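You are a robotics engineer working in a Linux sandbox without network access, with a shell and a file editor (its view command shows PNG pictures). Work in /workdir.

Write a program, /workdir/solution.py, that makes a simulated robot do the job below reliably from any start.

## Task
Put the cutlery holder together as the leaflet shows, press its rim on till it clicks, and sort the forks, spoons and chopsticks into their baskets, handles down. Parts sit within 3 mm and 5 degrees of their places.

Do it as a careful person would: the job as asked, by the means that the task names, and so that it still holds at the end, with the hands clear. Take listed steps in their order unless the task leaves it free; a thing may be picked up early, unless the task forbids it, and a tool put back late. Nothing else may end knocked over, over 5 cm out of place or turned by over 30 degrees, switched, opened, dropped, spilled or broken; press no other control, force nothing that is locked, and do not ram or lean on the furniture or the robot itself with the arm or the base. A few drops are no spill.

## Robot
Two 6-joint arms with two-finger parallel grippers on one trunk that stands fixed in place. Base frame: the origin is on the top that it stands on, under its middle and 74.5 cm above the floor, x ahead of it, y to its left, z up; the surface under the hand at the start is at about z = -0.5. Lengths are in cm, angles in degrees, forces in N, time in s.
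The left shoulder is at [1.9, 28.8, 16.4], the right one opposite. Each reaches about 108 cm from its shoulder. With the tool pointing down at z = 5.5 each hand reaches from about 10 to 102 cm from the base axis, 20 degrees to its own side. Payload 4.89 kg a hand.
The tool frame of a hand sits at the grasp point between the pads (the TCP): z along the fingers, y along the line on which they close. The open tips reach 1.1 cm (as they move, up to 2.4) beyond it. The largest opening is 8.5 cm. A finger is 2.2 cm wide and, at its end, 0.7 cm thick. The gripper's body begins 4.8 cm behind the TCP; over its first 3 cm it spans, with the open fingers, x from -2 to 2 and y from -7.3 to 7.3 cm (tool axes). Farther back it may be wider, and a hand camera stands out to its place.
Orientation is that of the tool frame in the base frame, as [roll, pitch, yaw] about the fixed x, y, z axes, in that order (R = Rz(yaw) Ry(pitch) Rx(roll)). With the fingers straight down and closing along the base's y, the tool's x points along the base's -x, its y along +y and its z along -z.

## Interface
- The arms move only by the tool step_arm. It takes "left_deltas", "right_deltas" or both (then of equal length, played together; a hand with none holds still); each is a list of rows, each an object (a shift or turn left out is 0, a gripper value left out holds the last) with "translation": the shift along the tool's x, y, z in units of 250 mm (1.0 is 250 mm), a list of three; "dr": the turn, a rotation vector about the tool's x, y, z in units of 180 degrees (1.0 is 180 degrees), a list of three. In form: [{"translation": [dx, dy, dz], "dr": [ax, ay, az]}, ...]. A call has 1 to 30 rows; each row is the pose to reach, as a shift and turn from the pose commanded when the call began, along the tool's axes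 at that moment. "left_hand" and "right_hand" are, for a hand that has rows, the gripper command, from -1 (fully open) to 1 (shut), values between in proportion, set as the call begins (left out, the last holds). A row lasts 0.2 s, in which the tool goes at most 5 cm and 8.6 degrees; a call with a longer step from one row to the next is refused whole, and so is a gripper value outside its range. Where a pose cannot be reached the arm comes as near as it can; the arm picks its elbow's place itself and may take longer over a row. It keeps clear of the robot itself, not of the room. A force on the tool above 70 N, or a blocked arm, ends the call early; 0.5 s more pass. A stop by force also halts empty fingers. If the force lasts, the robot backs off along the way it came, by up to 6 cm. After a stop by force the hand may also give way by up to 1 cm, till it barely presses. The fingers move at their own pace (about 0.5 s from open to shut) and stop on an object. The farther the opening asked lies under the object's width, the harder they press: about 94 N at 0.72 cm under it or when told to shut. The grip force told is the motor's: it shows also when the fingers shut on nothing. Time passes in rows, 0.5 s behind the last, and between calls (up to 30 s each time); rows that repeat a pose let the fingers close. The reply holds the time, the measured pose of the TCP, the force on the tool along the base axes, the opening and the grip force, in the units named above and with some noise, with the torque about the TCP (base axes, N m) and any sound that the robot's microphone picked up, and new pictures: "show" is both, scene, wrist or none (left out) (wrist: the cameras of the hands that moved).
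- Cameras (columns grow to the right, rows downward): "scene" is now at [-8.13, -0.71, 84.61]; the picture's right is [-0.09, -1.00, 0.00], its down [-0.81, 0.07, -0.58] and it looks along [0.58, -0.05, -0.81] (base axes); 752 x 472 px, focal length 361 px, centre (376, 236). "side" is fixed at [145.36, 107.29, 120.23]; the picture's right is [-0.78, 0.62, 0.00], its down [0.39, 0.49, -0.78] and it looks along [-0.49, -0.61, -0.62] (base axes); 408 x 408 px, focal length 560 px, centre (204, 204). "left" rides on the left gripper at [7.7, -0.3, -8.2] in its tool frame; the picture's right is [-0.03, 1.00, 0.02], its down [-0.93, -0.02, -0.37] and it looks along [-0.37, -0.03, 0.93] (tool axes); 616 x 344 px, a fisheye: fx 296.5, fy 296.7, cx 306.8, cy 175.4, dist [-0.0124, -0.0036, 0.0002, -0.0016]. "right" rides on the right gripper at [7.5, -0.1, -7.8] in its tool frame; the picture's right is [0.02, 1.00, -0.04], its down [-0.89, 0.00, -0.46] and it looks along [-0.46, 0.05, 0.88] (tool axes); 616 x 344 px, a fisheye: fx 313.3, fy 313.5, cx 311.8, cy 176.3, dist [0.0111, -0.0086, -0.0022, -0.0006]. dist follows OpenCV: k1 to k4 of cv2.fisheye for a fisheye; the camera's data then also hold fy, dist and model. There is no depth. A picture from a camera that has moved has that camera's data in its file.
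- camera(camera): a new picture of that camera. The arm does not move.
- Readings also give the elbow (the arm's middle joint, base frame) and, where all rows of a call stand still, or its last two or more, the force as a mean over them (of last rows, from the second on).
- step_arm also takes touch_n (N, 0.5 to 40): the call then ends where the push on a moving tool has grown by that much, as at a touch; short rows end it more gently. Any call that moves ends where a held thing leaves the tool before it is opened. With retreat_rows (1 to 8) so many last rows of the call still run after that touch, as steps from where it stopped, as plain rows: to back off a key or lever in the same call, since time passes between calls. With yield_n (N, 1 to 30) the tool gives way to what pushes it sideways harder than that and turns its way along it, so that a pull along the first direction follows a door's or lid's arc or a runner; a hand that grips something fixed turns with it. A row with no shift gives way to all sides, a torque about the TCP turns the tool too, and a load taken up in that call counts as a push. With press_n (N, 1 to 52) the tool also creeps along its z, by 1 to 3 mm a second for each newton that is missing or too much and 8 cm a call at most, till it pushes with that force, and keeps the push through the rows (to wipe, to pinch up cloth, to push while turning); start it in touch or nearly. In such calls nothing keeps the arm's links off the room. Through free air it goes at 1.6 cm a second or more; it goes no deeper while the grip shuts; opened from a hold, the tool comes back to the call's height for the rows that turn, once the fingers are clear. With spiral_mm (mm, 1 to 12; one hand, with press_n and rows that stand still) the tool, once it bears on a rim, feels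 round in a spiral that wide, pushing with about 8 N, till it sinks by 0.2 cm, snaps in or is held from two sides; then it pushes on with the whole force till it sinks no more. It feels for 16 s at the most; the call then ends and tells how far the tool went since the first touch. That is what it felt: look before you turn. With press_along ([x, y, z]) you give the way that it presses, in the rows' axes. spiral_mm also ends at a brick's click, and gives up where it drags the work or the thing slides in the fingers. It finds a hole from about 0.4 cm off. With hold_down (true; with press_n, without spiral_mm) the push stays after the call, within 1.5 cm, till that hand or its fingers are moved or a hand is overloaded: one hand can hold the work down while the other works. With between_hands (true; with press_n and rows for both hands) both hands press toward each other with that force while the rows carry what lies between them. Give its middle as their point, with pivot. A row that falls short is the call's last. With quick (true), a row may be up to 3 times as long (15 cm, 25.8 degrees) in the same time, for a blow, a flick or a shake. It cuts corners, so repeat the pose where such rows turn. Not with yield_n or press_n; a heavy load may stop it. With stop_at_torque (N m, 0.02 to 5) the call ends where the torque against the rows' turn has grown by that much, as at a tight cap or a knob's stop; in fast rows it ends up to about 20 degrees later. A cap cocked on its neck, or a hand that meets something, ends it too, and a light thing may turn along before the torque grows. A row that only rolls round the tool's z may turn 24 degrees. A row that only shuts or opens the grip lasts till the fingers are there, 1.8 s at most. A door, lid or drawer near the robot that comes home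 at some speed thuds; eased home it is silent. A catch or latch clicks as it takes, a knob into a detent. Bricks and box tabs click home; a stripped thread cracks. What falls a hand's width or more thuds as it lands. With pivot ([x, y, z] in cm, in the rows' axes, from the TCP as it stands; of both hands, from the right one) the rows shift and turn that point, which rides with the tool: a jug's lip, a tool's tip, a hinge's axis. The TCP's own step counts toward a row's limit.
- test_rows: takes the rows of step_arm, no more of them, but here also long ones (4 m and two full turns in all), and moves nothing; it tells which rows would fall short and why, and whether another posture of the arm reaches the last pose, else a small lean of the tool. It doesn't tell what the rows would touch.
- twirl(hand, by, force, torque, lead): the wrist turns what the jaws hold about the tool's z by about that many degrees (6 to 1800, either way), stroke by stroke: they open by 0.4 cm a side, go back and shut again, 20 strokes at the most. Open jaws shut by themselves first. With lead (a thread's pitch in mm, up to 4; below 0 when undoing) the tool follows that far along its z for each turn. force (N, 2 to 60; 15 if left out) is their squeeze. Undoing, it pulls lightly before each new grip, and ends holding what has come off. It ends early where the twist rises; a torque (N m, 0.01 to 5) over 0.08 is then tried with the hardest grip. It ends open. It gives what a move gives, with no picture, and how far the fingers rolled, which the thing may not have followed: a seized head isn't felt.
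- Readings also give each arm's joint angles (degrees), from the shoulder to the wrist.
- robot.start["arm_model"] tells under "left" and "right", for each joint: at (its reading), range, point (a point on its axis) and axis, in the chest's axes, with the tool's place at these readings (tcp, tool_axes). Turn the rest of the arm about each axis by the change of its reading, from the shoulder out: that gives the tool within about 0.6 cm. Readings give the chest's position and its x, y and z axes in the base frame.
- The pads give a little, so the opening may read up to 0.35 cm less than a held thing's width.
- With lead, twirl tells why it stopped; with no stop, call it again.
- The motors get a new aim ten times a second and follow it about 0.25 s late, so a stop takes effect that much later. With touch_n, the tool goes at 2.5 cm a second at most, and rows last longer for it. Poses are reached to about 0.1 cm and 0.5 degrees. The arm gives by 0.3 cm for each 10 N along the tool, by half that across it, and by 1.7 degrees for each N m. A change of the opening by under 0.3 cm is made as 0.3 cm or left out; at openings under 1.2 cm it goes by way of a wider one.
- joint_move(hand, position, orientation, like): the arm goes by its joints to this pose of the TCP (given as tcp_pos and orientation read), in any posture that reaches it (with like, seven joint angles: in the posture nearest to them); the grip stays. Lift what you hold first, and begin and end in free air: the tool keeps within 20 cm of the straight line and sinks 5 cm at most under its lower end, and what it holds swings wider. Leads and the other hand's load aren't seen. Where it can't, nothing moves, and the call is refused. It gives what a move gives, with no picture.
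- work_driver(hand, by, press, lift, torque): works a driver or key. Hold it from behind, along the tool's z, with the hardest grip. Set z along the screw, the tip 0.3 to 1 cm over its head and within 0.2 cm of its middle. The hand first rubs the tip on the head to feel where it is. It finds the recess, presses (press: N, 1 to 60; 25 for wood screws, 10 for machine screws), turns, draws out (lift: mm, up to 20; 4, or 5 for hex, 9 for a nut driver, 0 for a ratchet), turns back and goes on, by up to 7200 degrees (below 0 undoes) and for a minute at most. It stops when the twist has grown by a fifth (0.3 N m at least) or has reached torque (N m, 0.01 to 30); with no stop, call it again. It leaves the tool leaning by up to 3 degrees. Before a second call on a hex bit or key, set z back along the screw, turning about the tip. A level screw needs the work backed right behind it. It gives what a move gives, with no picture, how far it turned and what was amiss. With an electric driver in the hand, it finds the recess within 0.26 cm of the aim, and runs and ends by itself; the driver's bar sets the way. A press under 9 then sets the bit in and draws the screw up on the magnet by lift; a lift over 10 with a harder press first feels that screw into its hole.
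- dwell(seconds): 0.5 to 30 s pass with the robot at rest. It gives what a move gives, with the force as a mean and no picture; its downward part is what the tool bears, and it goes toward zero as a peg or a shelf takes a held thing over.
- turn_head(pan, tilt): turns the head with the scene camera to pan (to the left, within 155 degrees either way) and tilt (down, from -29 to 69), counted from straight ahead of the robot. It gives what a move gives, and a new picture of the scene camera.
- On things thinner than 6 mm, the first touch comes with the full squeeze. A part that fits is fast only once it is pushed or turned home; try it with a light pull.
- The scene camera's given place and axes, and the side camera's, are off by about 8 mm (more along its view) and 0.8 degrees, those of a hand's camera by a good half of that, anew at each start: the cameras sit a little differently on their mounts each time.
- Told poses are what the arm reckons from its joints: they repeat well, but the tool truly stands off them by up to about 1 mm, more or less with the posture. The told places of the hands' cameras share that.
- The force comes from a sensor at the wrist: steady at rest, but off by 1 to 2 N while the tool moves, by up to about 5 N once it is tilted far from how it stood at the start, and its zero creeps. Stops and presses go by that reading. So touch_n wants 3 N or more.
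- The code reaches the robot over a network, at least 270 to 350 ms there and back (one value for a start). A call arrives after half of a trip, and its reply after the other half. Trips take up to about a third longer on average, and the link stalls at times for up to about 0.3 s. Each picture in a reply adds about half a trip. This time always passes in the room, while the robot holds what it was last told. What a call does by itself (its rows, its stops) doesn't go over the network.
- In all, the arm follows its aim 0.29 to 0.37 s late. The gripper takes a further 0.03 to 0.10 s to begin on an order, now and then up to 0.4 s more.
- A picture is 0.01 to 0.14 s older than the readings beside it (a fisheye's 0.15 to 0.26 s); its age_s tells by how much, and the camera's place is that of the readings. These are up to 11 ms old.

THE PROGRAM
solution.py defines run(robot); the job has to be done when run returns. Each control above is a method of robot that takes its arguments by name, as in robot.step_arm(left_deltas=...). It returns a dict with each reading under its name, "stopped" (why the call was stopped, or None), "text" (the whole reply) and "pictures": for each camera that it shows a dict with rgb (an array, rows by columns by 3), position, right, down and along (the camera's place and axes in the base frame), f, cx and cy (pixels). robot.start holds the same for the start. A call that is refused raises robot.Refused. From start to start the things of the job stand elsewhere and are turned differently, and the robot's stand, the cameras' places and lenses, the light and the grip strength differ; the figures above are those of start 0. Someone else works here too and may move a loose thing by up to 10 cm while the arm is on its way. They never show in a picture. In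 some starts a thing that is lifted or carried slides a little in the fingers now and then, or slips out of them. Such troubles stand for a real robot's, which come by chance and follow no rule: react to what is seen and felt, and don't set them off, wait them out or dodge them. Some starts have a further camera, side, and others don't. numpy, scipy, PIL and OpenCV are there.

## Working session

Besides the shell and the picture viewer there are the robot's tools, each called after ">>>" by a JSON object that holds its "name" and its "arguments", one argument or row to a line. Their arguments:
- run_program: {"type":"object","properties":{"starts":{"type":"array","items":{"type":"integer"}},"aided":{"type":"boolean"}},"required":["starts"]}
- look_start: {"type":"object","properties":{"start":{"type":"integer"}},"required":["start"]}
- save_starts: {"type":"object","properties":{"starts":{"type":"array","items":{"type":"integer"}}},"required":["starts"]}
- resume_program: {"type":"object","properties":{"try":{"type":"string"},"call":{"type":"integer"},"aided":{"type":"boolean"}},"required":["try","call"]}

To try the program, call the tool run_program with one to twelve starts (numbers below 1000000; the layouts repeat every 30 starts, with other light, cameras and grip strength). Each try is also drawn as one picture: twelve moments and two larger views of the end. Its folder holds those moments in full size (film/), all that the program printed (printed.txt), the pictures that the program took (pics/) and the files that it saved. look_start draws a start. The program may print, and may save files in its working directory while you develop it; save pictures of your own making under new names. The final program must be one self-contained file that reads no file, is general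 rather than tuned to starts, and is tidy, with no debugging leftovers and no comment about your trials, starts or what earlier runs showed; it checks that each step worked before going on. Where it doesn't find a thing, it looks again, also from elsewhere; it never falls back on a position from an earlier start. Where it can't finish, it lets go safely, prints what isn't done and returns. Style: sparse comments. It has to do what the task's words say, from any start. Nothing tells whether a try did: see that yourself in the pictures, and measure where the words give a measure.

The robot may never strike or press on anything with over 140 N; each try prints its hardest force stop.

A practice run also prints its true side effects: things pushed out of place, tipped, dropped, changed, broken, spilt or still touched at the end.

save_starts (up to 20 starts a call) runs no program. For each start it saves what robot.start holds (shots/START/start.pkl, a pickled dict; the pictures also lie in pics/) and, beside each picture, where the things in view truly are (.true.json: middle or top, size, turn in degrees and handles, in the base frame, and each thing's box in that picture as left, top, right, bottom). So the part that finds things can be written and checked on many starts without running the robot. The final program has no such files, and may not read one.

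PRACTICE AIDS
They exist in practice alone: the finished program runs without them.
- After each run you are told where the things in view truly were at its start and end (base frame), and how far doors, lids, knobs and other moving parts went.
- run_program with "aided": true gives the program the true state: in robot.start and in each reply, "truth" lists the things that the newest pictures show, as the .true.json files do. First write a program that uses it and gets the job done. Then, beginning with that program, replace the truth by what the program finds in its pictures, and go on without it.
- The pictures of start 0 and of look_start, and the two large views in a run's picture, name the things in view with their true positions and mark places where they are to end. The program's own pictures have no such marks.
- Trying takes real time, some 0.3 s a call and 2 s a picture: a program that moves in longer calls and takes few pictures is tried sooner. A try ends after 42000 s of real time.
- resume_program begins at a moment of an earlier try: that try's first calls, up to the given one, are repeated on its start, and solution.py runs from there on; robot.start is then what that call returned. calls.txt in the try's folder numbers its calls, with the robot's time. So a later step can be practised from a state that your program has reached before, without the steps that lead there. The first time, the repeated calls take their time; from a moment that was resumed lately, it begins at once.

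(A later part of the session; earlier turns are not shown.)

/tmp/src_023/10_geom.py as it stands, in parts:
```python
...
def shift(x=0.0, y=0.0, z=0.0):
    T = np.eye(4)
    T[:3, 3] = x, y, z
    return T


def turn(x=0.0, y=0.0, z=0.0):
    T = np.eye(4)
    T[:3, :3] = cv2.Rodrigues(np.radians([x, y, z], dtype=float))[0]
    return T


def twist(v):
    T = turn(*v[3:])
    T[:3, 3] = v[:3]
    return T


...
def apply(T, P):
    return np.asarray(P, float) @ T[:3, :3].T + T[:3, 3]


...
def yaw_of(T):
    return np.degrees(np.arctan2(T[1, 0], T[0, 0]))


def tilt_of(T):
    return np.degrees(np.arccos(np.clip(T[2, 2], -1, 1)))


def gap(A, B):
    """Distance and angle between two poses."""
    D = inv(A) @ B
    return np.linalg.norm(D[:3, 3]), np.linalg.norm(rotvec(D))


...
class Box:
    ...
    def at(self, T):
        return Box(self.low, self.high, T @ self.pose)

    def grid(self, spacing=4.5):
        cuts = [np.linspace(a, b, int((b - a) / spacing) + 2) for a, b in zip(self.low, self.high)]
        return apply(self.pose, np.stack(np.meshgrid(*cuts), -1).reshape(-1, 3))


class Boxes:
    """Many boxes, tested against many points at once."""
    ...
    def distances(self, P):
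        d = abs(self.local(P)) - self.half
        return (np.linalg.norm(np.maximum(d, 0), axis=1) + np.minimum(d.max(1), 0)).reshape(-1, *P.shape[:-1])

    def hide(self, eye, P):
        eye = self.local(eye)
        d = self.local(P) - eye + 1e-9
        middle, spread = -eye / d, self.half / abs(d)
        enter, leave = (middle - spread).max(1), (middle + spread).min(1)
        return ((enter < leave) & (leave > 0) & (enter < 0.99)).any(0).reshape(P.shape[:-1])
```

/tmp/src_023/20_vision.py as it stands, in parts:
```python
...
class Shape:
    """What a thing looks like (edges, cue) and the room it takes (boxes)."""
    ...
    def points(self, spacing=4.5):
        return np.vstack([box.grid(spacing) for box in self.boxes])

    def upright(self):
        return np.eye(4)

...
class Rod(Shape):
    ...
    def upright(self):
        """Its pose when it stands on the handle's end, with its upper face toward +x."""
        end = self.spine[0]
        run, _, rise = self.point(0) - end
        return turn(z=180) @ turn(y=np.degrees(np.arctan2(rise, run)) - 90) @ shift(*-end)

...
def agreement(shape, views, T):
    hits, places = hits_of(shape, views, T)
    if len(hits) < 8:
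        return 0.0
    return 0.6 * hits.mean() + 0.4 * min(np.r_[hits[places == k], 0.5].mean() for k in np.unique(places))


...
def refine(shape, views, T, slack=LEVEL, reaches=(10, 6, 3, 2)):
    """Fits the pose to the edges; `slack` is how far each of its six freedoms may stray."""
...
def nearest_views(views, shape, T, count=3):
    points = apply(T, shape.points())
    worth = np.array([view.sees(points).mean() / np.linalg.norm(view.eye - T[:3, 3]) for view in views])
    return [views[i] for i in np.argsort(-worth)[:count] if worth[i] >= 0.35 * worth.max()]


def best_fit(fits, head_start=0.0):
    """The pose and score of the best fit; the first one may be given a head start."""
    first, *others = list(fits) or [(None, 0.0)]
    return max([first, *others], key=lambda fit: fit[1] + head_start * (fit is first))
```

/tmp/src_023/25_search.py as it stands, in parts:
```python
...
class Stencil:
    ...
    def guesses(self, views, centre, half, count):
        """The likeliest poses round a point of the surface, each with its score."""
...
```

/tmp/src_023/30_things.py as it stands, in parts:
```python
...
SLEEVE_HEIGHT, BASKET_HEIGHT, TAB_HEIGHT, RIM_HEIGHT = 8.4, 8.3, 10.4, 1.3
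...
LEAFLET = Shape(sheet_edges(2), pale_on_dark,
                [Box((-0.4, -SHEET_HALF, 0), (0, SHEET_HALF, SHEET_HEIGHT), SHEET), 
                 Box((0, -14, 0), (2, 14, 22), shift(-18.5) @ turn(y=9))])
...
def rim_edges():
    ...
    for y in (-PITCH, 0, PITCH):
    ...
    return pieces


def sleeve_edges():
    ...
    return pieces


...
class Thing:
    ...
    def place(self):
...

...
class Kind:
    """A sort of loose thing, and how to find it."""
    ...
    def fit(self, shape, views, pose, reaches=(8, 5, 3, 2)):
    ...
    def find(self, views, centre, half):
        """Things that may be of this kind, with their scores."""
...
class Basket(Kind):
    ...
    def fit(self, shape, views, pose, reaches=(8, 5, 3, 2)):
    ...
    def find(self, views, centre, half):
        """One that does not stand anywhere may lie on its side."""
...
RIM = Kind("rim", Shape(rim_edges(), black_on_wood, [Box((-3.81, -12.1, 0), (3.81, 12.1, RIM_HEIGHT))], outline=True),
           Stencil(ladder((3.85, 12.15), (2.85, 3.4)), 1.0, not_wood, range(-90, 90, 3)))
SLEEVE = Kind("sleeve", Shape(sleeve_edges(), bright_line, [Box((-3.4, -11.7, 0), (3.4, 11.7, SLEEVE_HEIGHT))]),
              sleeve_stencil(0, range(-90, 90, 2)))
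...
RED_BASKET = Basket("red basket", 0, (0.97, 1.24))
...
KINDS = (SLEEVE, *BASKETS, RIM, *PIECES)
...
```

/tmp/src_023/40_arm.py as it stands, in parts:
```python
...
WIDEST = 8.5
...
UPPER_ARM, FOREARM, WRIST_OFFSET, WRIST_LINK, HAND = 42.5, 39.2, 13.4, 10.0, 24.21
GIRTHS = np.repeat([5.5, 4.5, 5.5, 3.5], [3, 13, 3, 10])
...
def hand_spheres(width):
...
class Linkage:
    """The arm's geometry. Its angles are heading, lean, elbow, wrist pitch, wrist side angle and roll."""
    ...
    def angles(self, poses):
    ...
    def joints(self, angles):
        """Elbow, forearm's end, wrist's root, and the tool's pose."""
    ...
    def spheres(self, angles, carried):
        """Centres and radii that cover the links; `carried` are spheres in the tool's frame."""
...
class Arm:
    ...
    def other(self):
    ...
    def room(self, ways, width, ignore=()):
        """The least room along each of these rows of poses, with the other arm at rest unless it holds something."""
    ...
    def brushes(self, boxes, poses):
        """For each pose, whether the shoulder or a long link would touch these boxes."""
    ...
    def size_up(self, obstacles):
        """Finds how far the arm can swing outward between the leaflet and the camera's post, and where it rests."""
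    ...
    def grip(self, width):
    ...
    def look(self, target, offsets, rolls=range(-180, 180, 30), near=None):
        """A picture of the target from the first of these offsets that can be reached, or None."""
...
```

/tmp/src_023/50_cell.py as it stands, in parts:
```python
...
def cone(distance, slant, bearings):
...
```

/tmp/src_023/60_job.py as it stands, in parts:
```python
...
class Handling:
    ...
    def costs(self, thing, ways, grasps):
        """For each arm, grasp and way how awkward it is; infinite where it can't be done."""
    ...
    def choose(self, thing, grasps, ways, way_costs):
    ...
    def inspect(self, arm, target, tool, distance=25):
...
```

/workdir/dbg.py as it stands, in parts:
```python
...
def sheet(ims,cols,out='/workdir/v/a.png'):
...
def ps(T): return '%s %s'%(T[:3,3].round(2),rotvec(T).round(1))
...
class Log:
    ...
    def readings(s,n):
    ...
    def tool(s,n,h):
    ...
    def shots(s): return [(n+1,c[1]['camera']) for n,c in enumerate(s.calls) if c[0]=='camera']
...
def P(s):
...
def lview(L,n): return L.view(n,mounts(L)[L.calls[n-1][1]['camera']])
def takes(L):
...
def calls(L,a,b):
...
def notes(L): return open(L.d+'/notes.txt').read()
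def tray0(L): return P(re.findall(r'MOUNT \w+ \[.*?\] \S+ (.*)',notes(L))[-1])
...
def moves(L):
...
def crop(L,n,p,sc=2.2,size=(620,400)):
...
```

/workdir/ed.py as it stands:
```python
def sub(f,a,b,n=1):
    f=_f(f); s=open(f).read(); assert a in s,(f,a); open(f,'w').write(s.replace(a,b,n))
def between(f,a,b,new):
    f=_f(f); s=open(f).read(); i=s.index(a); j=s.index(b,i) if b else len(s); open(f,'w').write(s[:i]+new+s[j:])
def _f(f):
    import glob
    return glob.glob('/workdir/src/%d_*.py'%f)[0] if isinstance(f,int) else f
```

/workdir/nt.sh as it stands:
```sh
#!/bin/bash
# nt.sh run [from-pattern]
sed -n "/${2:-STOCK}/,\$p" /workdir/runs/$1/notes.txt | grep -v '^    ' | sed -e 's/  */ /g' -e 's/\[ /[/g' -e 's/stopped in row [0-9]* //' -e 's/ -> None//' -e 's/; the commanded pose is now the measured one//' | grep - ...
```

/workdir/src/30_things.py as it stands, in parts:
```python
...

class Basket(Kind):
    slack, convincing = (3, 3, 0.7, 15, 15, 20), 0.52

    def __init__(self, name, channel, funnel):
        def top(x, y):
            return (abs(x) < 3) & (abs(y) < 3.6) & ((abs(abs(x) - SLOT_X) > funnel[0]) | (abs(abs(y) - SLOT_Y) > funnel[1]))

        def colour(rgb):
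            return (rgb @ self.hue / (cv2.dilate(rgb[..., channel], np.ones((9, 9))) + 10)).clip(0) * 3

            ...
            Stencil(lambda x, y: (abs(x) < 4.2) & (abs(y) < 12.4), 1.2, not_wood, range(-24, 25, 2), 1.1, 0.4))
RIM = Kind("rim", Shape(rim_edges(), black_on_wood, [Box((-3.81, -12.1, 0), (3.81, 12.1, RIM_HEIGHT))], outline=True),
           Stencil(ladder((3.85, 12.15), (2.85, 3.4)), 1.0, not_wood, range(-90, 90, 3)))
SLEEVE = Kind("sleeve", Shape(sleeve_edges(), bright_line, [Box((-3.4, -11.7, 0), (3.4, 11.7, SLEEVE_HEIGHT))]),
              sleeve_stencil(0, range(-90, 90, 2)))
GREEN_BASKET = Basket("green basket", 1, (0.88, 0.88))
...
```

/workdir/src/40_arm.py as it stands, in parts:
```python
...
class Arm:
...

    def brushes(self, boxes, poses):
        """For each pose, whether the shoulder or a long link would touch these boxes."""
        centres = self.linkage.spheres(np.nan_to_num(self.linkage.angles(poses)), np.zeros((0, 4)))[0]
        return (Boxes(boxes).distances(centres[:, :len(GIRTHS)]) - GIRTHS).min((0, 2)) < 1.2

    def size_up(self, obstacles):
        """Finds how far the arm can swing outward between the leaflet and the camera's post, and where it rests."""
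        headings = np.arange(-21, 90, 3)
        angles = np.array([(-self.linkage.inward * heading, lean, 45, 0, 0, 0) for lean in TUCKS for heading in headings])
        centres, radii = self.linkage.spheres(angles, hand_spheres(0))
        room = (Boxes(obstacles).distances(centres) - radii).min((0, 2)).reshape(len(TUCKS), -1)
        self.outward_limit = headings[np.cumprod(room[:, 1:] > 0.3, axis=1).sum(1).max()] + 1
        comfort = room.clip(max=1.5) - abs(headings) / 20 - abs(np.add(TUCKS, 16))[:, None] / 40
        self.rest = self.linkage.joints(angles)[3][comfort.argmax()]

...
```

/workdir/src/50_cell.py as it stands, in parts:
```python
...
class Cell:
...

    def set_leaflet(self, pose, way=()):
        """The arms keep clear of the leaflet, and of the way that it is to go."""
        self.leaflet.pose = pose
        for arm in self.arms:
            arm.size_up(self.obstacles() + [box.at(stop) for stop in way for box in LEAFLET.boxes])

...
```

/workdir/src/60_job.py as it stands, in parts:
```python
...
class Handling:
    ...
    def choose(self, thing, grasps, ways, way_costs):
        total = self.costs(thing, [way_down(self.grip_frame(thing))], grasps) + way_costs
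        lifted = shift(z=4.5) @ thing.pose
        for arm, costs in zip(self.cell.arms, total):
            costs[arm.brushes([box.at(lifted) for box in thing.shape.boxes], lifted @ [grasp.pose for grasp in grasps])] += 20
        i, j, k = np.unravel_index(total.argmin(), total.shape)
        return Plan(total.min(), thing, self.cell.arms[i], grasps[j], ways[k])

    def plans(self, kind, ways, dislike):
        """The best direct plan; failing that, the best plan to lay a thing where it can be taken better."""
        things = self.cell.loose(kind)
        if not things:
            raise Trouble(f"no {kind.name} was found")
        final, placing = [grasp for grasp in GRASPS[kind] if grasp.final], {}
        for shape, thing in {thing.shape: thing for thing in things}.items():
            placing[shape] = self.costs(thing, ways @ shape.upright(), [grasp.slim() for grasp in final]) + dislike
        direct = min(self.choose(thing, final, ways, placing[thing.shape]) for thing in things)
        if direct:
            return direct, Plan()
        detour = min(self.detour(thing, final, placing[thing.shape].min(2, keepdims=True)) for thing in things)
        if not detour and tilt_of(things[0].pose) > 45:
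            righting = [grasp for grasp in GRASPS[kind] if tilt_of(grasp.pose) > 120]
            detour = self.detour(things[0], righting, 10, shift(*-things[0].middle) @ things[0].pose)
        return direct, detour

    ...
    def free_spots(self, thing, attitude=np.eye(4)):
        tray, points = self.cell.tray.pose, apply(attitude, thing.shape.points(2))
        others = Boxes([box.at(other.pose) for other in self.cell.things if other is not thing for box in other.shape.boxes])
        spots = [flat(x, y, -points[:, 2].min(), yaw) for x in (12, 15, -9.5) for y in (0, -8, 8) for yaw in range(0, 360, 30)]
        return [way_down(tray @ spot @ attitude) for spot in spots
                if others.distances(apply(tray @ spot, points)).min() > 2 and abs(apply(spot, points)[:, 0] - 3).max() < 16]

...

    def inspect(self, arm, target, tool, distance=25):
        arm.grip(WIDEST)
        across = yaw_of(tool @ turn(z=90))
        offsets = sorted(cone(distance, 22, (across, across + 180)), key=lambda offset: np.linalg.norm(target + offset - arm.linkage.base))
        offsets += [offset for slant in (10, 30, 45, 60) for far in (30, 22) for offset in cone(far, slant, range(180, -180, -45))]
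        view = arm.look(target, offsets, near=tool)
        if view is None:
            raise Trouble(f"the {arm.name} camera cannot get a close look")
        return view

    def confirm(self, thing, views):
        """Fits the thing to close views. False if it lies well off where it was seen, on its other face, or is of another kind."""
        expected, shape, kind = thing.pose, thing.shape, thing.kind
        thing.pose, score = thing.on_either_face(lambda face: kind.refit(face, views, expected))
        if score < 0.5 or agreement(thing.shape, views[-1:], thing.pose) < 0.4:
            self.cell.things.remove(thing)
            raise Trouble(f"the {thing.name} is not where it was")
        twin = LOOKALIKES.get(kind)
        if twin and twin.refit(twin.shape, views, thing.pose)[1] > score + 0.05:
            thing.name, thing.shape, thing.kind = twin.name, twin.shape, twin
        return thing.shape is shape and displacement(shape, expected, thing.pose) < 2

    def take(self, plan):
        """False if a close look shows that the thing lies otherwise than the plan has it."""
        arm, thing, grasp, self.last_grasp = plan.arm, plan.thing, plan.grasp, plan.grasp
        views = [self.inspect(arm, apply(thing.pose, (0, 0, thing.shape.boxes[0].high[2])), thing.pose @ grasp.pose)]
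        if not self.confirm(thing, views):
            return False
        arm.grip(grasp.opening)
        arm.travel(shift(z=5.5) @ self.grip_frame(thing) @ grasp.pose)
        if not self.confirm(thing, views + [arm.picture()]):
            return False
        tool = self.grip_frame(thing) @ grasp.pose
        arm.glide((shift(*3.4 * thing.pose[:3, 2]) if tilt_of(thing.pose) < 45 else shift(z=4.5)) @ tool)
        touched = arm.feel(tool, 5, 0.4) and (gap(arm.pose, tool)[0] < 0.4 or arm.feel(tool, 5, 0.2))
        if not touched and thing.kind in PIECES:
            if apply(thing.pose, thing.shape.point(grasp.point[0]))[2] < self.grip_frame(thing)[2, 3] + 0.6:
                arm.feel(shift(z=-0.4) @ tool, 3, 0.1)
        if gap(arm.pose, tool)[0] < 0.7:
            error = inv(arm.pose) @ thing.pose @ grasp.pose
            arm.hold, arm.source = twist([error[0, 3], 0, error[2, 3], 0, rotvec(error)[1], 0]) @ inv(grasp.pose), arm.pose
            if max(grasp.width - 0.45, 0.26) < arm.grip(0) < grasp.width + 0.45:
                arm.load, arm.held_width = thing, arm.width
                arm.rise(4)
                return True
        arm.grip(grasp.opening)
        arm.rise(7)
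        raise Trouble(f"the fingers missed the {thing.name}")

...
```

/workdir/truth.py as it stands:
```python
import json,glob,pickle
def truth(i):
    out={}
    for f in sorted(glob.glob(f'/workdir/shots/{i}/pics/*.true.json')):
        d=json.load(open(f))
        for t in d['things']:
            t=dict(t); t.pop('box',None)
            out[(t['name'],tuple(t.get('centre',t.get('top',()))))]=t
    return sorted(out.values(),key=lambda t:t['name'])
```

```bash
cd /workdir && grep -B6 -A3 leant runs/023_start159/notes.txt | cut -c1-330; ./nt.sh 023_start168 "#486 RETRY" | cut -c1-130 | grep -v "confirm\|shut\|STOCK" | head -80; grep -h "hardest" runs/023_start165/notes.txt | tail -1; cat runs/023_start165/printed.txt | tail -3
```

```text
#153 leaflet [26.1   1.72 -0.85][ 0.   0.  -0.5]
#153  slide_leaflet ([26.16  1.8  -0.85][ 0.  0. -1.]) -> None
#153 PLAN red basket right tilt -35 open 3.0 cost 5.4
#156  confirm (red basket[ 25.38 -48.86  -0.35][-2.7 -8.4 15.6],(View)) -> True
#159  confirm (red basket[ 25.58 -48.72  -0.41][-2.  -9.4 15.7],(View,View)) -> True
#163 shut right 0.41
#164 TEXT the right upper arm leant on something, up to 6 N
#164 take (right,red basket[ 25.58 -48.72  -0.41][-2.  -9.4 15.7],Grasp) ->
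#165 TEXT the right upper arm leant on something, up to 7 N
#166 load red basket [ 0.04  0.21 -0.42][ 0.9  0.  -0. ] 0.93 1 0
#171 TEXT stopped in row 7 (right hand): touch
#171 seat [ 0.08 -0.15  2.59][-0.3 -0.  -0. ] [-0.7  1.5  0.2]
#486 RETRY the spoon slipped out of the fingers
#490 holder [-1.33 2.17 0. ][0. 0. -2.1] 0.64
#490 filled 0.89
#490 stands spoon [53.31 12.53 -0.05][0. 0. -5.5] [-1.45 1.8 ]
#490 PLAN spoon right tilt 12 open 2.6 cost 7.2
#501 take (right,spoon[62.49 -24.61 -0.04][0. 0.4 -1.2],Grasp) ->
#506 set_down (right,([64.56 4.08 2.58][-114.8 126.3 12.1]))
#506 PLAN spoon left tilt -55 open 2.6 cost 5.3
#517 take (left,spoon[64.41 3.43 -0.03][-0. 0. 84.6],Grasp) ->
#525 load spoon [0.07 0.02 -0.11][0.2 -0.9 0.1] 0.55 2 0
#527 glance [0.03 0.02 0. ][0. 0. 0.2] 0.74
#532 in [-0.02 0.02 0.02] [-0.8 0.8 0.7] 1.0
#539 holder [0.03 0.02 0. ][0. 0. 0.1] 0.75
#539 filled 0.56
#539 stands spoon [53.31 12.53 -0.05][0. 0. -5.5] [1.45 -1.8 ]
#539 PLAN spoon right tilt 0 open 2.6 cost 9.6
#550 take (right,spoon[59.94 -38.77 -0.97][-0. -0.6 -3.1],Grasp) ->
#553 TEXT (right hand): touch
#555 set_down (right,([67.56 4.03 2.4 ][-121.1 133.2 0. ]))
#555 PLAN spoon left tilt 45 open 1.7 cost 6.3
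#567 take (left,spoon[67.44 3.29 -0.11][-0.1 0.5 84.2],Grasp) ->
#574 load spoon [-0.08 0.08 -0.03][0.4 -0.8 -0.3] 0.52 2 0
#576 glance [0.03 0.02 0. ][0. 0. 0.3] 0.73
#581 TEXT (left hand): touch
#581 in [0.13 0.87 3.54] [-0.8 1.4 0.5] 0.95
#588 load spoon [-0.04 0.03 -0.01][0.1 -0.2 0. ] 0.45 2 0
#590 glance [0.03 0.01 0. ][0. 0. 0.2] 0.74
#595 TEXT (left hand): touch
#595 in [0.1 0.94 3.5 ] [-1.4 1.6 0.5] 0.92
#597 RETRY the spoon does not go into its slot
#606 set_down (left,([67.66 5.07 2.61][106.2 96.1 -44.8],[66.29 12.83 2.56][133.2 68.7 -55.3],[65.43 13.15 2.56][106.2 96.5 -44.1]
#610 holder [-0.13 0.04 0. ][0. 0. -1.2] 0.64
#610 filled -0.22
#623 holder [0.19 -0.01 0. ][0. 0. 1.3] 0.70
#623 PLAN spoon left tilt 45 open 2.6 cost 7.8
#634 take (left,spoon[67.41 3.58 -0.15][-0.3 0.3 84.4],Grasp) ->
#640 load spoon [-0.07 0.07 0.01][0.5 -0.8 0. ] 0.43 2 0
#642 glance [0.15 -0. 0. ][0. 0. 1.4] 0.74
#647 TEXT (left hand): touch
#647 in [0.12 0.92 3.43] [-1.2 1.5 0.2] 1.0
#654 load spoon [-0.12 0.03 0.01][0.3 -0.5 -0.1] 0.50 2 0
#656 glance [0.14 -0.04 0. ][0. 0. 1.4] 0.73
#659 RETRY the spoon slid in the fingers
#669 set_down (left,([67.6 5.44 2.61][105.6 96.3 -44.3],[66.21 12.65 2.6 ][134.2 67.3 -55.8],[65.32 13.01 2.6 ][107.3 95.4 -44.7],
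#673 holder [-0.03 -0.01 0. ][0. 0. 0.1] 0.65
#673 filled -0.23
#686 holder [0.11 0.02 0. ][0. 0. 1.3] 0.80
#686 PLAN spoon left tilt 45 open 1.7 cost 7.8
#697 take (left,spoon[67.47 3.62 -0.13][-0.3 0.3 84.7],Grasp) ->
#698 RETRY the spoon slid in the fingers
#705 TEXT (left hand): touch
#707 set_down (left,([67.69 5.45 2.57][106.1 96.4 -44.1],[66.2 12.64 2.54][134.4 67.4 -55.5],[65.32 12.99 2.54][107.6 95.6 -44.4],
#711 holder [-0.03 0. 0. ][0. 0. 0.] 0.66
#711 filled -0.21
#724 holder [0.15 0.02 0. ][0. 0. 1.4] 0.67
#724 PLAN spoon left tilt 45 open 2.6 cost 9.3
#735 take (left,spoon[67.54 4.16 -0.15][-0.2 0.3 84.4],Grasp) ->
#741 load spoon [-0.03 0.03 0.06][0.6 -0.8 0.1] 0.50 2 0
#743 glance [0.14 -0.02 0. ][0. 0. 1.4] 0.73
#748 TEXT (left hand): touch
#748 in [0.13 0.89 3.52] [-1.1 1.8 0.3] 1.0
#755 load spoon [-0.03 0.02 0.06][0.4 -0.9 0.2] 0.48 2 0
#757 glance [0.14 -0.03 0. ][0. 0. 1.3] 0.73
#762 in [-0.06 -0.05 -0.01] [-0.8 1.7 0.7] 1.0
#769 holder [-0.09 0. 0. ][0. 0. -0.] 0.65
#769 filled 0.55
#769 stands spoon [53.19 12.58 -0.05][0. 0. -6.7] [1.45 1.8 ]
#769 PLAN fork left tilt 0 open 2.6 cost 11.1
#779 take (left,fork[67.86 44.59 -0.11][-0. -0.2 -5. ],Grasp) ->
#782 TEXT (left hand): touch
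#784 set_down (left,([66.11 19.71 2.27][-119.6 134.5 0. ]))
#784 PLAN fork left tilt 35 open 2.6 cost 9.9
#795 take (left,fork[66.02 19.28 -0.13][-0.1 0.1 83.8],Grasp) ->
#801 load fork [0.02 0.05 -0. ][0. -1. -0.1] 0.42 2 0
#803 glance [0.14 -0.02 0. ][0. 0. 1.2] 0.73
#808 in [-0.06 -0.01 -0.07] [-0.8 1.9 0.4] 0.88
#815 holder [-0.09 -0.1 0. ][0. 0. 0.3] 0.66
#815 filled 0.42
#815 stands fork [53.19 12.58 -0.05][0. 0. -6.7] [-1.45 5.92]
#815 PLAN fork right tilt 0 open 2.6 cost 6.4
retry: the fork is not where it was
Stopped: the fork is not where it was. Not done: sorting fork 4.
real 2377 s, cpu 172 s
```

```bash
cd /workdir && cat > /tmp/a.py <<'EOF'
from dbg import *
L=Log('023_start159')
calls(L,160,167)
tk=[t for t in takes(L) if t[0]==164][0]; hold=tk[4]
leaf=P('[26.1   1.72 -0.85][ 0.   0.  -0.5]')
for n,h,T,a,cs,rad,r in moves(L):
    if 157<=n<=166:
        d=Boxes([b.at(T@hold) for b in RED_BASKET.shape.boxes]).distances(cs[:len(GIRTHS)])-GIRTHS
        dl=Boxes([b.at(leaf) for b in LEAFLET.boxes]).distances(cs)-rad
        own=np.linalg.norm(cs[:len(GIRTHS),None]-cs[None,-len(hand_spheres(1)):],axis=-1)-GIRTHS[:,None]-hand_spheres(r[h+'_width'])[:,3]
        print(n,h,a.round(),'basket %.1f'%d.min(),np.unravel_index(d.argmin(),d.shape),'leaf %.1f'%dl.min(),'own %.1f'%own.min(),np.unravel_index(own.argmin(),own.shape))
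EOF
./py /tmp/a.py; grep -l leant runs/0[12]*/notes.txt; grep -h leant runs/02*/notes.txt | cut -c1-100
```

```text
160 r 4  [23.37, -49.24, 14.03] [-0.7, 0.8, 0.9] 2.95  
161 r 0 {'econds': np.float64(0.5)} [23.38, -49.24, 14.04] [-1.0, 0.6, 0.7] 2.95  
162 r 11 {'ouch_n': np.int64(5)} [23.87, -49.26, 10.65] [-0.8, 1.2, 1.2] 2.95  
163 r 3 {'t_hand': np.float64(1.0)} [23.87, -49.26, 10.65] [-0.9, 0.7, 1.2] 0.41  
164 r 4  [23.87, -49.34, 14.56] [-0.8, -1.6, -5.6] 0.41  
165 r 20  [42.21, 0.57, 23.72] [-0.4, 1.0, 0.2] 0.41  
166 cam right
167 r 5  [42.24, 0.6, 21.02] [-0.9, 0.7, 0.9] 0.41  
157 right [-76. -43. 132. -13.   1. -55.] basket 4.7 (np.int64(0), np.int64(2)) leaf 3.9 own 7.1 (np.int64(2), np.int64(4))
158 right [-77. -32. 137. -32.   6.  -6.] basket 2.4 (np.int64(0), np.int64(2)) leaf 7.8 own 4.0 (np.int64(2), np.int64(4))
160 right [-78. -31. 140. -32.   5.  -8.] basket 2.9 (np.int64(0), np.int64(2)) leaf 8.4 own 3.7 (np.int64(2), np.int64(4))
162 right [-77. -27. 144. -32.   6.  -7.] basket 5.1 (np.int64(1), np.int64(2)) leaf 9.3 own 3.7 (np.int64(2), np.int64(43))
163 right [-78. -28. 144. -32.   6.  -8.] basket 5.0 (np.int64(1), np.int64(2)) leaf 9.3 own 3.6 (np.int64(2), np.int64(43))
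164 right [-78. -31. 140. -32.   6.  -8.] basket 3.0 (np.int64(0), np.int64(2)) leaf 8.2 own 4.0 (np.int64(2), np.int64(4))
165 right [ 21.  -1. 118.  15.  33. 117.] basket 30.4 (np.int64(0), np.int64(28)) leaf 8.1 own 7.6 (np.int64(28), np.int64(42))
runs/019_start31/notes.txt
runs/019_start36/notes.txt
runs/020_start127/notes.txt
runs/020_start129/notes.txt
runs/021_start140/notes.txt
runs/023_start159/notes.txt
#434 TEXT the right forearm leant on something, up to 66 N / hardest press of base, trunk or arm so 
#436 TEXT the right forearm leant on something, up to 5 N / hardest press of base, trunk or arm so f
#437 TEXT the right forearm leant on something, up to 73 N / hardest press of base, trunk or arm so 
#439 TEXT the right forearm leant on something, up to 34 N / hardest press of base, trunk or arm so 
#650 TEXT the right forearm leant on something, up to 116 N / hardest press of base, trunk or arm so
#152 TEXT the right upper arm leant on something, up to 4 N
#153 TEXT the right upper arm leant on something, up to 17 N
#611 TEXT the left upper arm leant on something, up to 14 N
#612 TEXT the left upper arm leant on something, up to 17 N
#613 TEXT the left upper arm leant on something, up to 17 N
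#614 TEXT the left upper arm leant on something, up to 9 N
#164 TEXT the right upper arm leant on something, up to 6 N
#165 TEXT the right upper arm leant on something, up to 7 N
```

```bash
cd /workdir && cat > /tmp/a.py <<'EOF'
from dbg import *
K={k.name:k for k in KINDS}
res=[]
for d in sorted(glob.glob('runs/02[0-3]_*')):
    try: L=Log(d)
    except Exception as e: continue
    txt=notes(L)
    tks=[t for t in takes(L) if 'basket' in t[2]]
    lk={h:Linkage(np.add(L.start["chest position"], L.start["arm_model"][h]["point"][0])) for h in ('left','right')}
    for n,h,name,p,hold in tks:
        T=L.tool(n,h); a=lk[h].angles(T[None]); elbow,end,root,_=lk[h].joints(a); inward=((root-end)/WRIST_OFFSET)[0]
        pts=apply(T@hold,K[name].shape.points(.3))-lk[h].base
        s=pts@inward; r=np.linalg.norm(pts-s[:,None]*inward,axis=1)
        dd=np.hypot(s-15.5,r); i=dd.argmin()
        if dd[i]<13: print(d,n,h,'d %.1f s %.1f r %.1f'%(dd[i],s[i],r[i]),'min s for r<6: %.1f'%(s[r<6].min() if (r<6).any() else 99),'min s r<4: %.1f'%(s[r<4].min() if (r<4).any() else 99),'leant' if re.search(r'#%d TEXT.*leant'%n,txt) else '', 'next' if re.search(r'#%d TEXT.*leant'%(n+1),txt) else '',a.round())
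EOF
./py /tmp/a.py; grep -B8 -m1 leant runs/021_start140/notes.txt | cut -c1-200
```

```text
runs/020_start129 152 right d 8.4 s 16.7 r 8.4 min s for r<6: 99.0 min s r<4: 99.0 leant next [[-78. -31. 139. -32.   6.  -8.]]
runs/020_start129 212 right d 11.9 s 18.1 r 11.6 min s for r<6: 99.0 min s r<4: 99.0   [[-80. -32. 139. -21.   5. -13.]]
runs/021_start142 136 right d 11.8 s 18.6 r 11.4 min s for r<6: 99.0 min s r<4: 99.0   [[-58. -45. 144.  -7.   9.  52.]]
runs/023_start159 164 right d 8.5 s 16.8 r 8.4 min s for r<6: 99.0 min s r<4: 99.0 leant next [[-78. -31. 140. -32.   6.  -8.]]
#593 glance [ 0.02 -0.02  0.  ][0.  0.  0.1] 0.70
#596 in [-0.   -0.04  0.03] [0.3 0.3 1. ] 0.87
#603 holder [ 0.04 -0.    0.  ][0. 0. 0.] 0.70
#603 filled 0.40
#603 stands fork [43.17  2.26  0.12][ 0.   0.  -1.2] [1.45 5.92]
#603 PLAN fork left tilt 35 open 2.6 cost 13.7
#606  confirm (fork[ 51.32 -40.67  -0.1 ][ 0.   0.3 -8.6],(View)) -> True
#609  confirm (fork[ 51.3  -40.61   0.  ][-0.  -0.2 -8.5],(View,View)) -> True
#611 TEXT the left upper arm leant on something, up to 14 N
```

```bash
cd /workdir && cat > /tmp/a.py <<'EOF'
from dbg import *
L=Log('023_start159')
lk={h:Linkage(np.add(L.start["chest position"], L.start["arm_model"][h]["point"][0])) for h in ('left','right')}
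n,h,name,p,hold=[t for t in takes(L) if t[0]==164][0]
T=L.tool(n,h); a=lk[h].angles(T[None]); elbow,end,root,_=lk[h].joints(a); inward=((root-end)/WRIST_OFFSET)[0]
print(lk[h].base,lk[h].base+15.5*inward,elbow,L.readings(n)['right_elbow'])
print(apply(T@hold,RED_BASKET.shape.boxes[0].grid(20)))
print(ps(hold),ps(T))
sheet([crop(L,159,(22,-45,8),1.6,(800,500)),crop(L,156,(22,-45,8),1.6,(800,500))],2)
EOF
./py /tmp/a.py
```

```text
[  6.   -41.99  16.41] [ 21.14 -38.65  16.41] [[  1.28 -20.58  52.82]] [1.9, -20.42, 52.8]
[[ 23.77 -53.18   3.27]
 [ 22.34 -53.01  11.44]
 [ 29.46 -51.53   4.23]
 [ 28.03 -51.36  12.4 ]
 [ 21.84 -46.26   2.79]
 [ 20.41 -46.09  10.96]
 [ 27.53 -44.61   3.75]
 [ 26.1  -44.44  11.92]]
[-5.84  0.08  9.56] [107.5 107.   33.6] [ 23.87 -49.34  14.56] [ -91.5 -127.1  -36.1]
```

View /workdir/v/a.png

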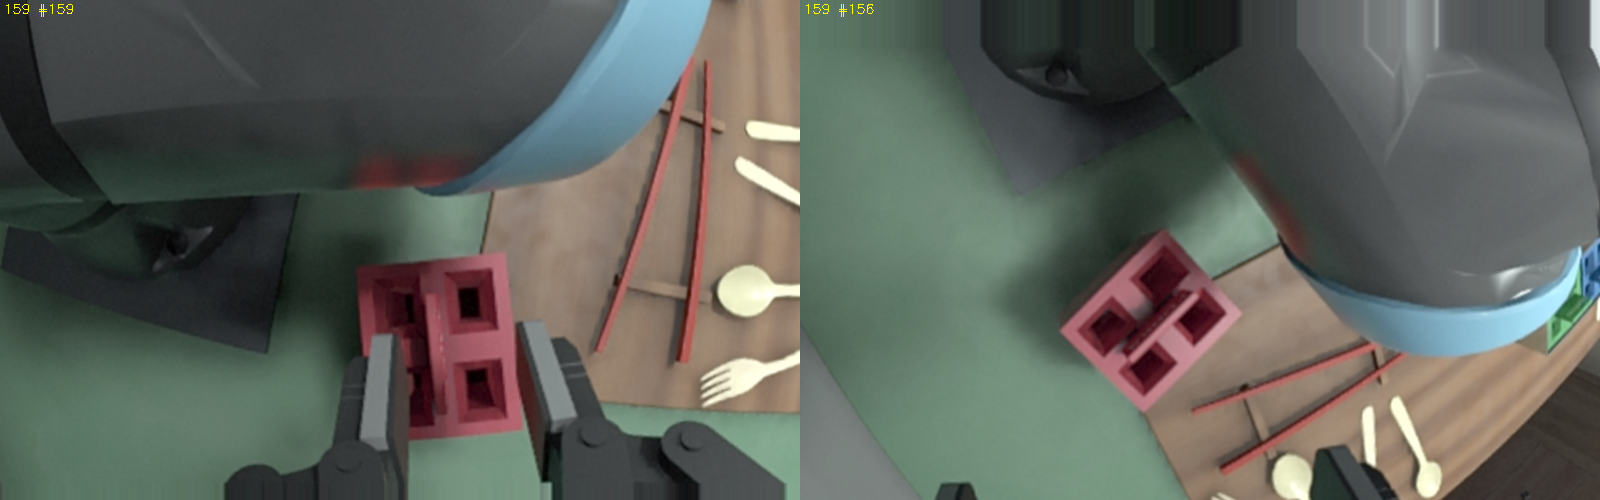

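```bash
cd /workdir && cat > /tmp/e.py <<'EOF'
from ed import *
between(40,'    def brushes(self','    def size_up(','''    def elbow_room(self, boxes, poses):
        """For each pose, the room between these boxes and the shoulder or a long link."""
        centres = self.linkage.spheres(np.nan_to_num(self.linkage.angles(poses)), np.zeros((0, 4)))[0]
        return (Boxes(boxes).distances(centres[:, :len(GIRTHS)]) - GIRTHS).min((0, 2))

''')
sub(60,'''            costs[arm.brushes([box.at(lifted) for box in thing.shape.boxes], lifted @ [grasp.pose for grasp in grasps])] += 20
''','''            room = arm.elbow_room([box.at(lifted) for box in thing.shape.boxes], lifted @ [grasp.pose for grasp in grasps])
            costs += 10 * (4.2 - room[:, None]).clip(0, 3)
''')
sub(60,'''        direct = min(self.choose(thing, final, ways, placing[thing.shape]) for thing in things)
''','''        turning = [[gap(thing.pose, way[-1] @ thing.shape.upright())[1] / 90 for way in ways] for thing in things]
        direct = min(self.choose(thing, final, ways, placing[thing.shape] + turns) for thing, turns in zip(things, turning))
''')
between(60,'    def inspect(self','        view = arm.look(target, offsets, near=tool)','''    def inspect(self, arm, thing, tool):
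        """A close picture, from where the other things hide this one least."""
        arm.grip(WIDEST)
        target, points = apply(thing.pose, (0, 0, thing.shape.boxes[0].high[2])), apply(thing.pose, thing.shape.points())
        across, others = yaw_of(tool @ turn(z=90)), self.cell.all_but(thing)
        offsets = sorted(cone(25, 22, (across, across + 180)), key=lambda offset: np.linalg.norm(target + offset - arm.linkage.base))
        offsets += [offset for slant in (10, 30, 45, 60) for far in (30, 22) for offset in cone(far, slant, range(180, -180, -45))]
        offsets.sort(key=lambda offset: round(3 * others.hide(target + offset, points).mean()))
''')
sub(60,'''        views = [self.inspect(arm, apply(thing.pose, (0, 0, thing.shape.boxes[0].high[2])), thing.pose @ grasp.pose)]
''','''        views = [self.inspect(arm, thing, thing.pose @ grasp.pose)]
''')
sub(60,'''        tray, points = self.cell.tray.pose, apply(attitude, thing.shape.points(2))
        others = Boxes([box.at(other.pose) for other in self.cell.things if other is not thing for box in other.shape.boxes])
''','''        tray, points, others = self.cell.tray.pose, apply(attitude, thing.shape.points(2)), self.cell.all_but(thing)
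''')
sub(60,"if score < 0.5 or agreement(thing.shape, views[-1:], thing.pose) < 0.4:","if score < 0.5 or 0 < agreement(thing.shape, views[-1:], thing.pose) < 0.4:")
sub(50,'''    def set_leaflet(self''','''    def all_but(self, thing):
        return Boxes([box.at(other.pose) for other in self.things if other is not thing for box in other.shape.boxes])

    def set_leaflet(self''')
EOF
./py /tmp/e.py; cat > /tmp/a.py <<'EOF'
from dbg import *
L=Log('023_start161')
tray=tray0(L); print(ps(tray))
st=[int(x) for x in re.findall(r'#(\d+) STOCK',notes(L))]
sh=[n for n,h in L.shots()]
for e in st:
    ns=[n for n in sh if n<=e][-6:]
    if e==st[0]: continue
    V=[lview(L,n) for n in ns]
    print(e,ns)
    for g,s in SLEEVE.stencil.guesses(V,tray[:3,3],(32,62),3):
        near=nearest_views(V,SLEEVE.shape,g)
        a=SLEEVE.fit(SLEEVE.shape,near,g)
        b=best_fit(refine(SLEEVE.shape,near,g@shift(z=1)@twist([0,0,8.4,x,y,0])@shift(z=-8.4),(3,3,1,6,12,10),(10,6,4,3,2)) for x,y in ((0,0),(4,0),(-4,0),(0,10),(0,-10)))
        print('  ',ps(g),'%.2f'%s,'level %.2f'%a[1],ps(b[0]@shift(z=4.2)),'%.2f'%b[1],len(near))
EOF
./py /tmp/a.py
```

```text
[47.37  5.83  0.29] [0.  0.  0.3]
89 [78, 80, 82, 85, 87, 89]
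   [64.62  7.58  0.29] [0. 0. 2.] 0.35 level 0.78 [64.67  7.53  4.5 ] [ 0.  -2.   2.4] 0.87 3
   [64.87 -0.17  0.29] [0. 0. 2.] 0.21 level 0.35 [64.89 -0.43  4.66] [-2.7 -1.8  1. ] 0.40 3
   [64.12 15.08  0.29] [0. 0. 4.] 0.14 level 0.37 [64.29 15.44  4.63] [ 2.5 -2.1  3.7] 0.42 3
119 [108, 110, 112, 115, 117, 119]
   [58.62  5.83  0.29] [  0.   0. -70.] 0.18 level 0.33 [57.81  6.43  5.56] [ -2.9   4.9 -72.4] 0.80 3
   [58.37  6.83  0.29] [  0.   0. -74.] 0.12 level 0.26 [57.83  6.39  5.53] [ -3.2   4.4 -72.5] 0.79 3
   [65.87  8.58  0.29] [  0.   0. -68.] 0.11 level 0.27 [65.13  8.81  5.04] [ -2.1   3.9 -71.9] 0.36 2
137 [126, 128, 130, 133, 135, 137]
   [58.12  6.83  0.29] [  0.   0. -74.] 0.22 level 0.33 [57.81  6.23  5.47] [ -5.    3.5 -72.7] 0.72 3
   [65.62  8.83  0.29] [  0.   0. -74.] 0.12 level 0.23 [65.19  8.49  4.9 ] [ -4.6   2.  -72.5] 0.37 3
   [ 34.37 -25.92   0.29] [ 0.  0. -6.] 0.10 level 0.22 [ 34.67 -26.16   4.64] [-2.2 -1.2 -4.7] 0.25 3
155 [144, 146, 148, 151, 153, 155]
   [58.12  5.83  0.29] [  0.   0. -70.] 0.20 level 0.31 [57.89  6.35  5.64] [ -3.2   4.3 -72.5] 0.92 2
   [65.62  8.58  0.29] [  0.   0. -70.] 0.16 level 0.20 [65.33  8.7   5.01] [ -2.7   4.3 -72.6] 0.38 2
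   [56.62  5.33  0.29] [  0.   0. -70.] 0.15 level 0.25 [57.89  6.35  5.64] [ -3.1   4.3 -72.5] 0.92 2
173 [162, 164, 166, 169, 171, 173]
   [58.62  6.08  0.29] [  0.   0. -70.] 0.15 level 0.34 [57.78  6.37  5.56] [ -3.4   4.5 -72.4] 0.72 3
   [65.87  8.58  0.29] [  0.   0. -74.] 0.13 level 0.26 [65.17  8.81  5.19] [ -1.5   2.6 -71.4] 0.34 2
   [51.12  4.58  0.29] [  0.   0. -76.] 0.13 level 0.11 [50.37  4.02  6.22] [ -5.    6.2 -72.7] 0.35 3
191 [180, 182, 184, 187, 189, 191]
   [58.12  6.33  0.29] [  0.   0. -72.] 0.17 level 0.32 [57.89  6.33  5.56] [ -3.2   3.4 -72.4] 0.90 3
   [65.62  8.58  0.29] [  0.   0. -74.] 0.13 level 0.25 [65.2   8.62  4.95] [ -3.6   3.4 -72.5] 0.40 2
   [60.87 37.83  0.29] [  0.   0. -16.] 0.08 level 0.08 [61.77 36.86  6.11] [ -9.6 -13.2 -14.7] 0.11 3
209 [198, 200, 202, 205, 207, 209]
   [58.37  5.83  0.29] [  0.   0. -70.] 0.22 level 0.31 [57.86  6.33  5.56] [ -3.3   4.4 -72.5] 0.91 2
   [58.12  6.83  0.29] [  0.   0. -76.] 0.14 level 0.28 [57.86  6.34  5.56] [ -3.3   4.4 -72.5] 0.91 2
   [65.62  8.33  0.29] [  0.   0. -70.] 0.12 level 0.22 [65.18  8.65  4.91] [ -3.3   4.5 -72.5] 0.38 2
```

```bash
cd /workdir && cat > /tmp/e.py <<'EOF'
from ed import *
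sub(30,'''class Basket(Kind):
''','''class Frame(Kind):
    """The sleeve or the rim. It rests level, unless it has fallen partly onto something."""

    def fit(self, shape, views, pose, reaches=(8, 5, 3, 2)):
        fits = [super().fit(shape, views, pose, reaches)]
        if fits[0][1] < 0.65:
            fits += [refine(shape, views, pose @ shift(z=lift), (3, 3, 1, 6, 12, 10), (10, 6, 4, 3, 2)) for lift in (0.3, 1.2)]
        return best_fit(fits, 0.2)


class Basket(Kind):
''')
sub(30,'RIM = Kind("rim", Shape(rim_edges(), black_on_wood, [Box((-3.81, -12.1, 0), (3.81, 12.1, RIM_HEIGHT))], outline=True),\n           Stencil','RIM = Frame("rim", Shape(rim_edges(), black_on_wood, [Box((-3.81, -12.1, 0), (3.81, 12.1, RIM_HEIGHT))], outline=True),\n            Stencil')
sub(30,'''SLEEVE = Kind("sleeve", Shape(sleeve_edges(), bright_line, [Box((-3.4, -11.7, 0), (3.4, 11.7, SLEEVE_HEIGHT))]),
              sleeve''','''SLEEVE = Frame("sleeve", Shape(sleeve_edges(), bright_line, [Box((-3.4, -11.7, 0), (3.4, 11.7, SLEEVE_HEIGHT))]),
               sleeve''')
EOF
./py /tmp/e.py; cat > /tmp/a.py <<'EOF'
from dbg import *
import builtins; builtins.note=lambda *a:None
for d in sys.argv[1:]:
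  L=Log(d)
  tray=tray0(L)
  st=[int(x) for x in re.findall(r'#(\d+) STOCK',notes(L))]
  sh=[n for n,h in L.shots()]
  for e in st if d.endswith('161') else st[:1]:
    ns=[n for n in sh if n<=e][-6:]
    if e==st[0]:
        m=[int(x) for x in re.findall(r'#(\d+) MOUNT',notes(L))]; h0=L.calls[[n for n in sh if n<=m[0]][-1]-1][1]['camera']
        ns=[n for n,h in L.shots() if h==h0 and n<=e][-3:]+ns[-3:]
    V=[lview(L,n) for n in ns]
    out=[]
    for k in (SLEEVE,RIM):
        f=sorted(k.find(V,tray[:3,3],(32,62)),key=lambda f:-f[1])
        g=[x for x in f if gap(x[0].pose,f[0][0].pose)[0]>2]
        out.append('%s %s tilt %.1f dz %.1f %.2f next %.2f'%(k.name,f[0][0].place[:2],tilt_of(f[0][0].pose),f[0][0].place[2]-tray[2,3],f[0][1],g[0][1]))
    print(d[-3:],e,*out,flush=True)
EOF
ls -d runs/023* | xargs -n 6 -P 2 ./py /tmp/a.py
```

```text
163 60 sleeve [69.88 10.38] tilt 1.2 dz 0.1 0.79 next 0.37 rim [43.93 13.61] tilt 0.0 dz 0.0 0.75 next 0.36
157 60 sleeve [61.24  4.33] tilt 0.0 dz 0.0 0.87 next 0.41 rim [37.13 10.71] tilt 0.0 dz 0.0 0.85 next 0.40
164 61 sleeve [60.92  7.75] tilt 1.5 dz -0.1 0.89 next 0.42 rim [35.21 10.26] tilt 0.0 dz 0.0 0.77 next 0.37
158 60 sleeve [62.38  3.29] tilt 1.3 dz -0.0 0.92 next 0.48 rim [36.95  7.54] tilt 0.0 dz 0.0 0.87 next 0.45
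165 61 sleeve [58.78  4.51] tilt 0.0 dz 0.0 0.83 next 0.51 rim [32.34  3.97] tilt 0.0 dz 0.0 0.82 next 0.40
159 61 sleeve [58.22 -4.19] tilt 2.0 dz -0.2 0.82 next 0.52 rim [32.11 -6.18] tilt 0.0 dz 0.0 0.82 next 0.40
166 60 sleeve [62.83 -3.26] tilt 0.0 dz 0.0 0.90 next 0.40 rim [36.42 -0.73] tilt 0.0 dz 0.0 0.74 next 0.34
160 60 sleeve [60.99  0.76] tilt 0.0 dz 0.0 0.88 next 0.39 rim [35.48  4.5 ] tilt 0.0 dz 0.0 0.87 next 0.40
167 62 sleeve [58.69 -1.69] tilt 1.7 dz 0.1 0.87 next 0.51 rim [32.26 -1.18] tilt 0.0 dz 0.0 0.80 next 0.39
161 60 sleeve [63.15  7.5 ] tilt 0.0 dz 0.0 0.77 next 0.50 rim [37.41  5.8 ] tilt 0.0 dz 0.0 0.76 next 0.38
168 60 sleeve [71.46 -1.26] tilt 1.5 dz -0.0 0.89 next 0.39 rim [44.61 10.94] tilt 0.0 dz 0.0 0.85 next 0.40
161 89 sleeve [64.48  7.52] tilt 0.0 dz 0.0 0.78 next 0.37 rim [37.35  5.75] tilt 0.0 dz 0.0 0.81 next 0.39
161 119 sleeve [57.42  6.47] tilt 5.3 dz 1.1 0.80 next 0.27 rim [37.42  5.78] tilt 0.0 dz 0.0 0.81 next 0.37
161 137 sleeve [57.4   6.11] tilt 5.7 dz 1.0 0.72 next 0.36 rim [37.37  5.78] tilt 0.0 dz 0.0 0.81 next 0.38
161 155 sleeve [57.53  6.35] tilt 5.0 dz 1.2 0.92 next 0.43 rim [37.43  5.74] tilt 1.3 dz 0.0 0.74 next 0.33
161 173 sleeve [57.39  6.36] tilt 5.3 dz 1.1 0.72 next 0.34 rim [37.41  5.76] tilt 0.0 dz 0.0 0.80 next 0.38
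161 191 sleeve [57.56  6.29] tilt 4.5 dz 1.1 0.90 next 0.25 rim [37.38  5.77] tilt 0.0 dz 0.0 0.79 next 0.38
161 209 sleeve [57.49  6.33] tilt 5.1 dz 1.1 0.91 next 0.46 rim [37.37  5.72] tilt 0.0 dz 0.0 0.79 next 0.36
162 60 sleeve [65.21 11.64] tilt 0.0 dz 0.0 0.79 next 0.51 rim [40.75  9.42] tilt 0.0 dz 0.0 0.63 next 0.35
```

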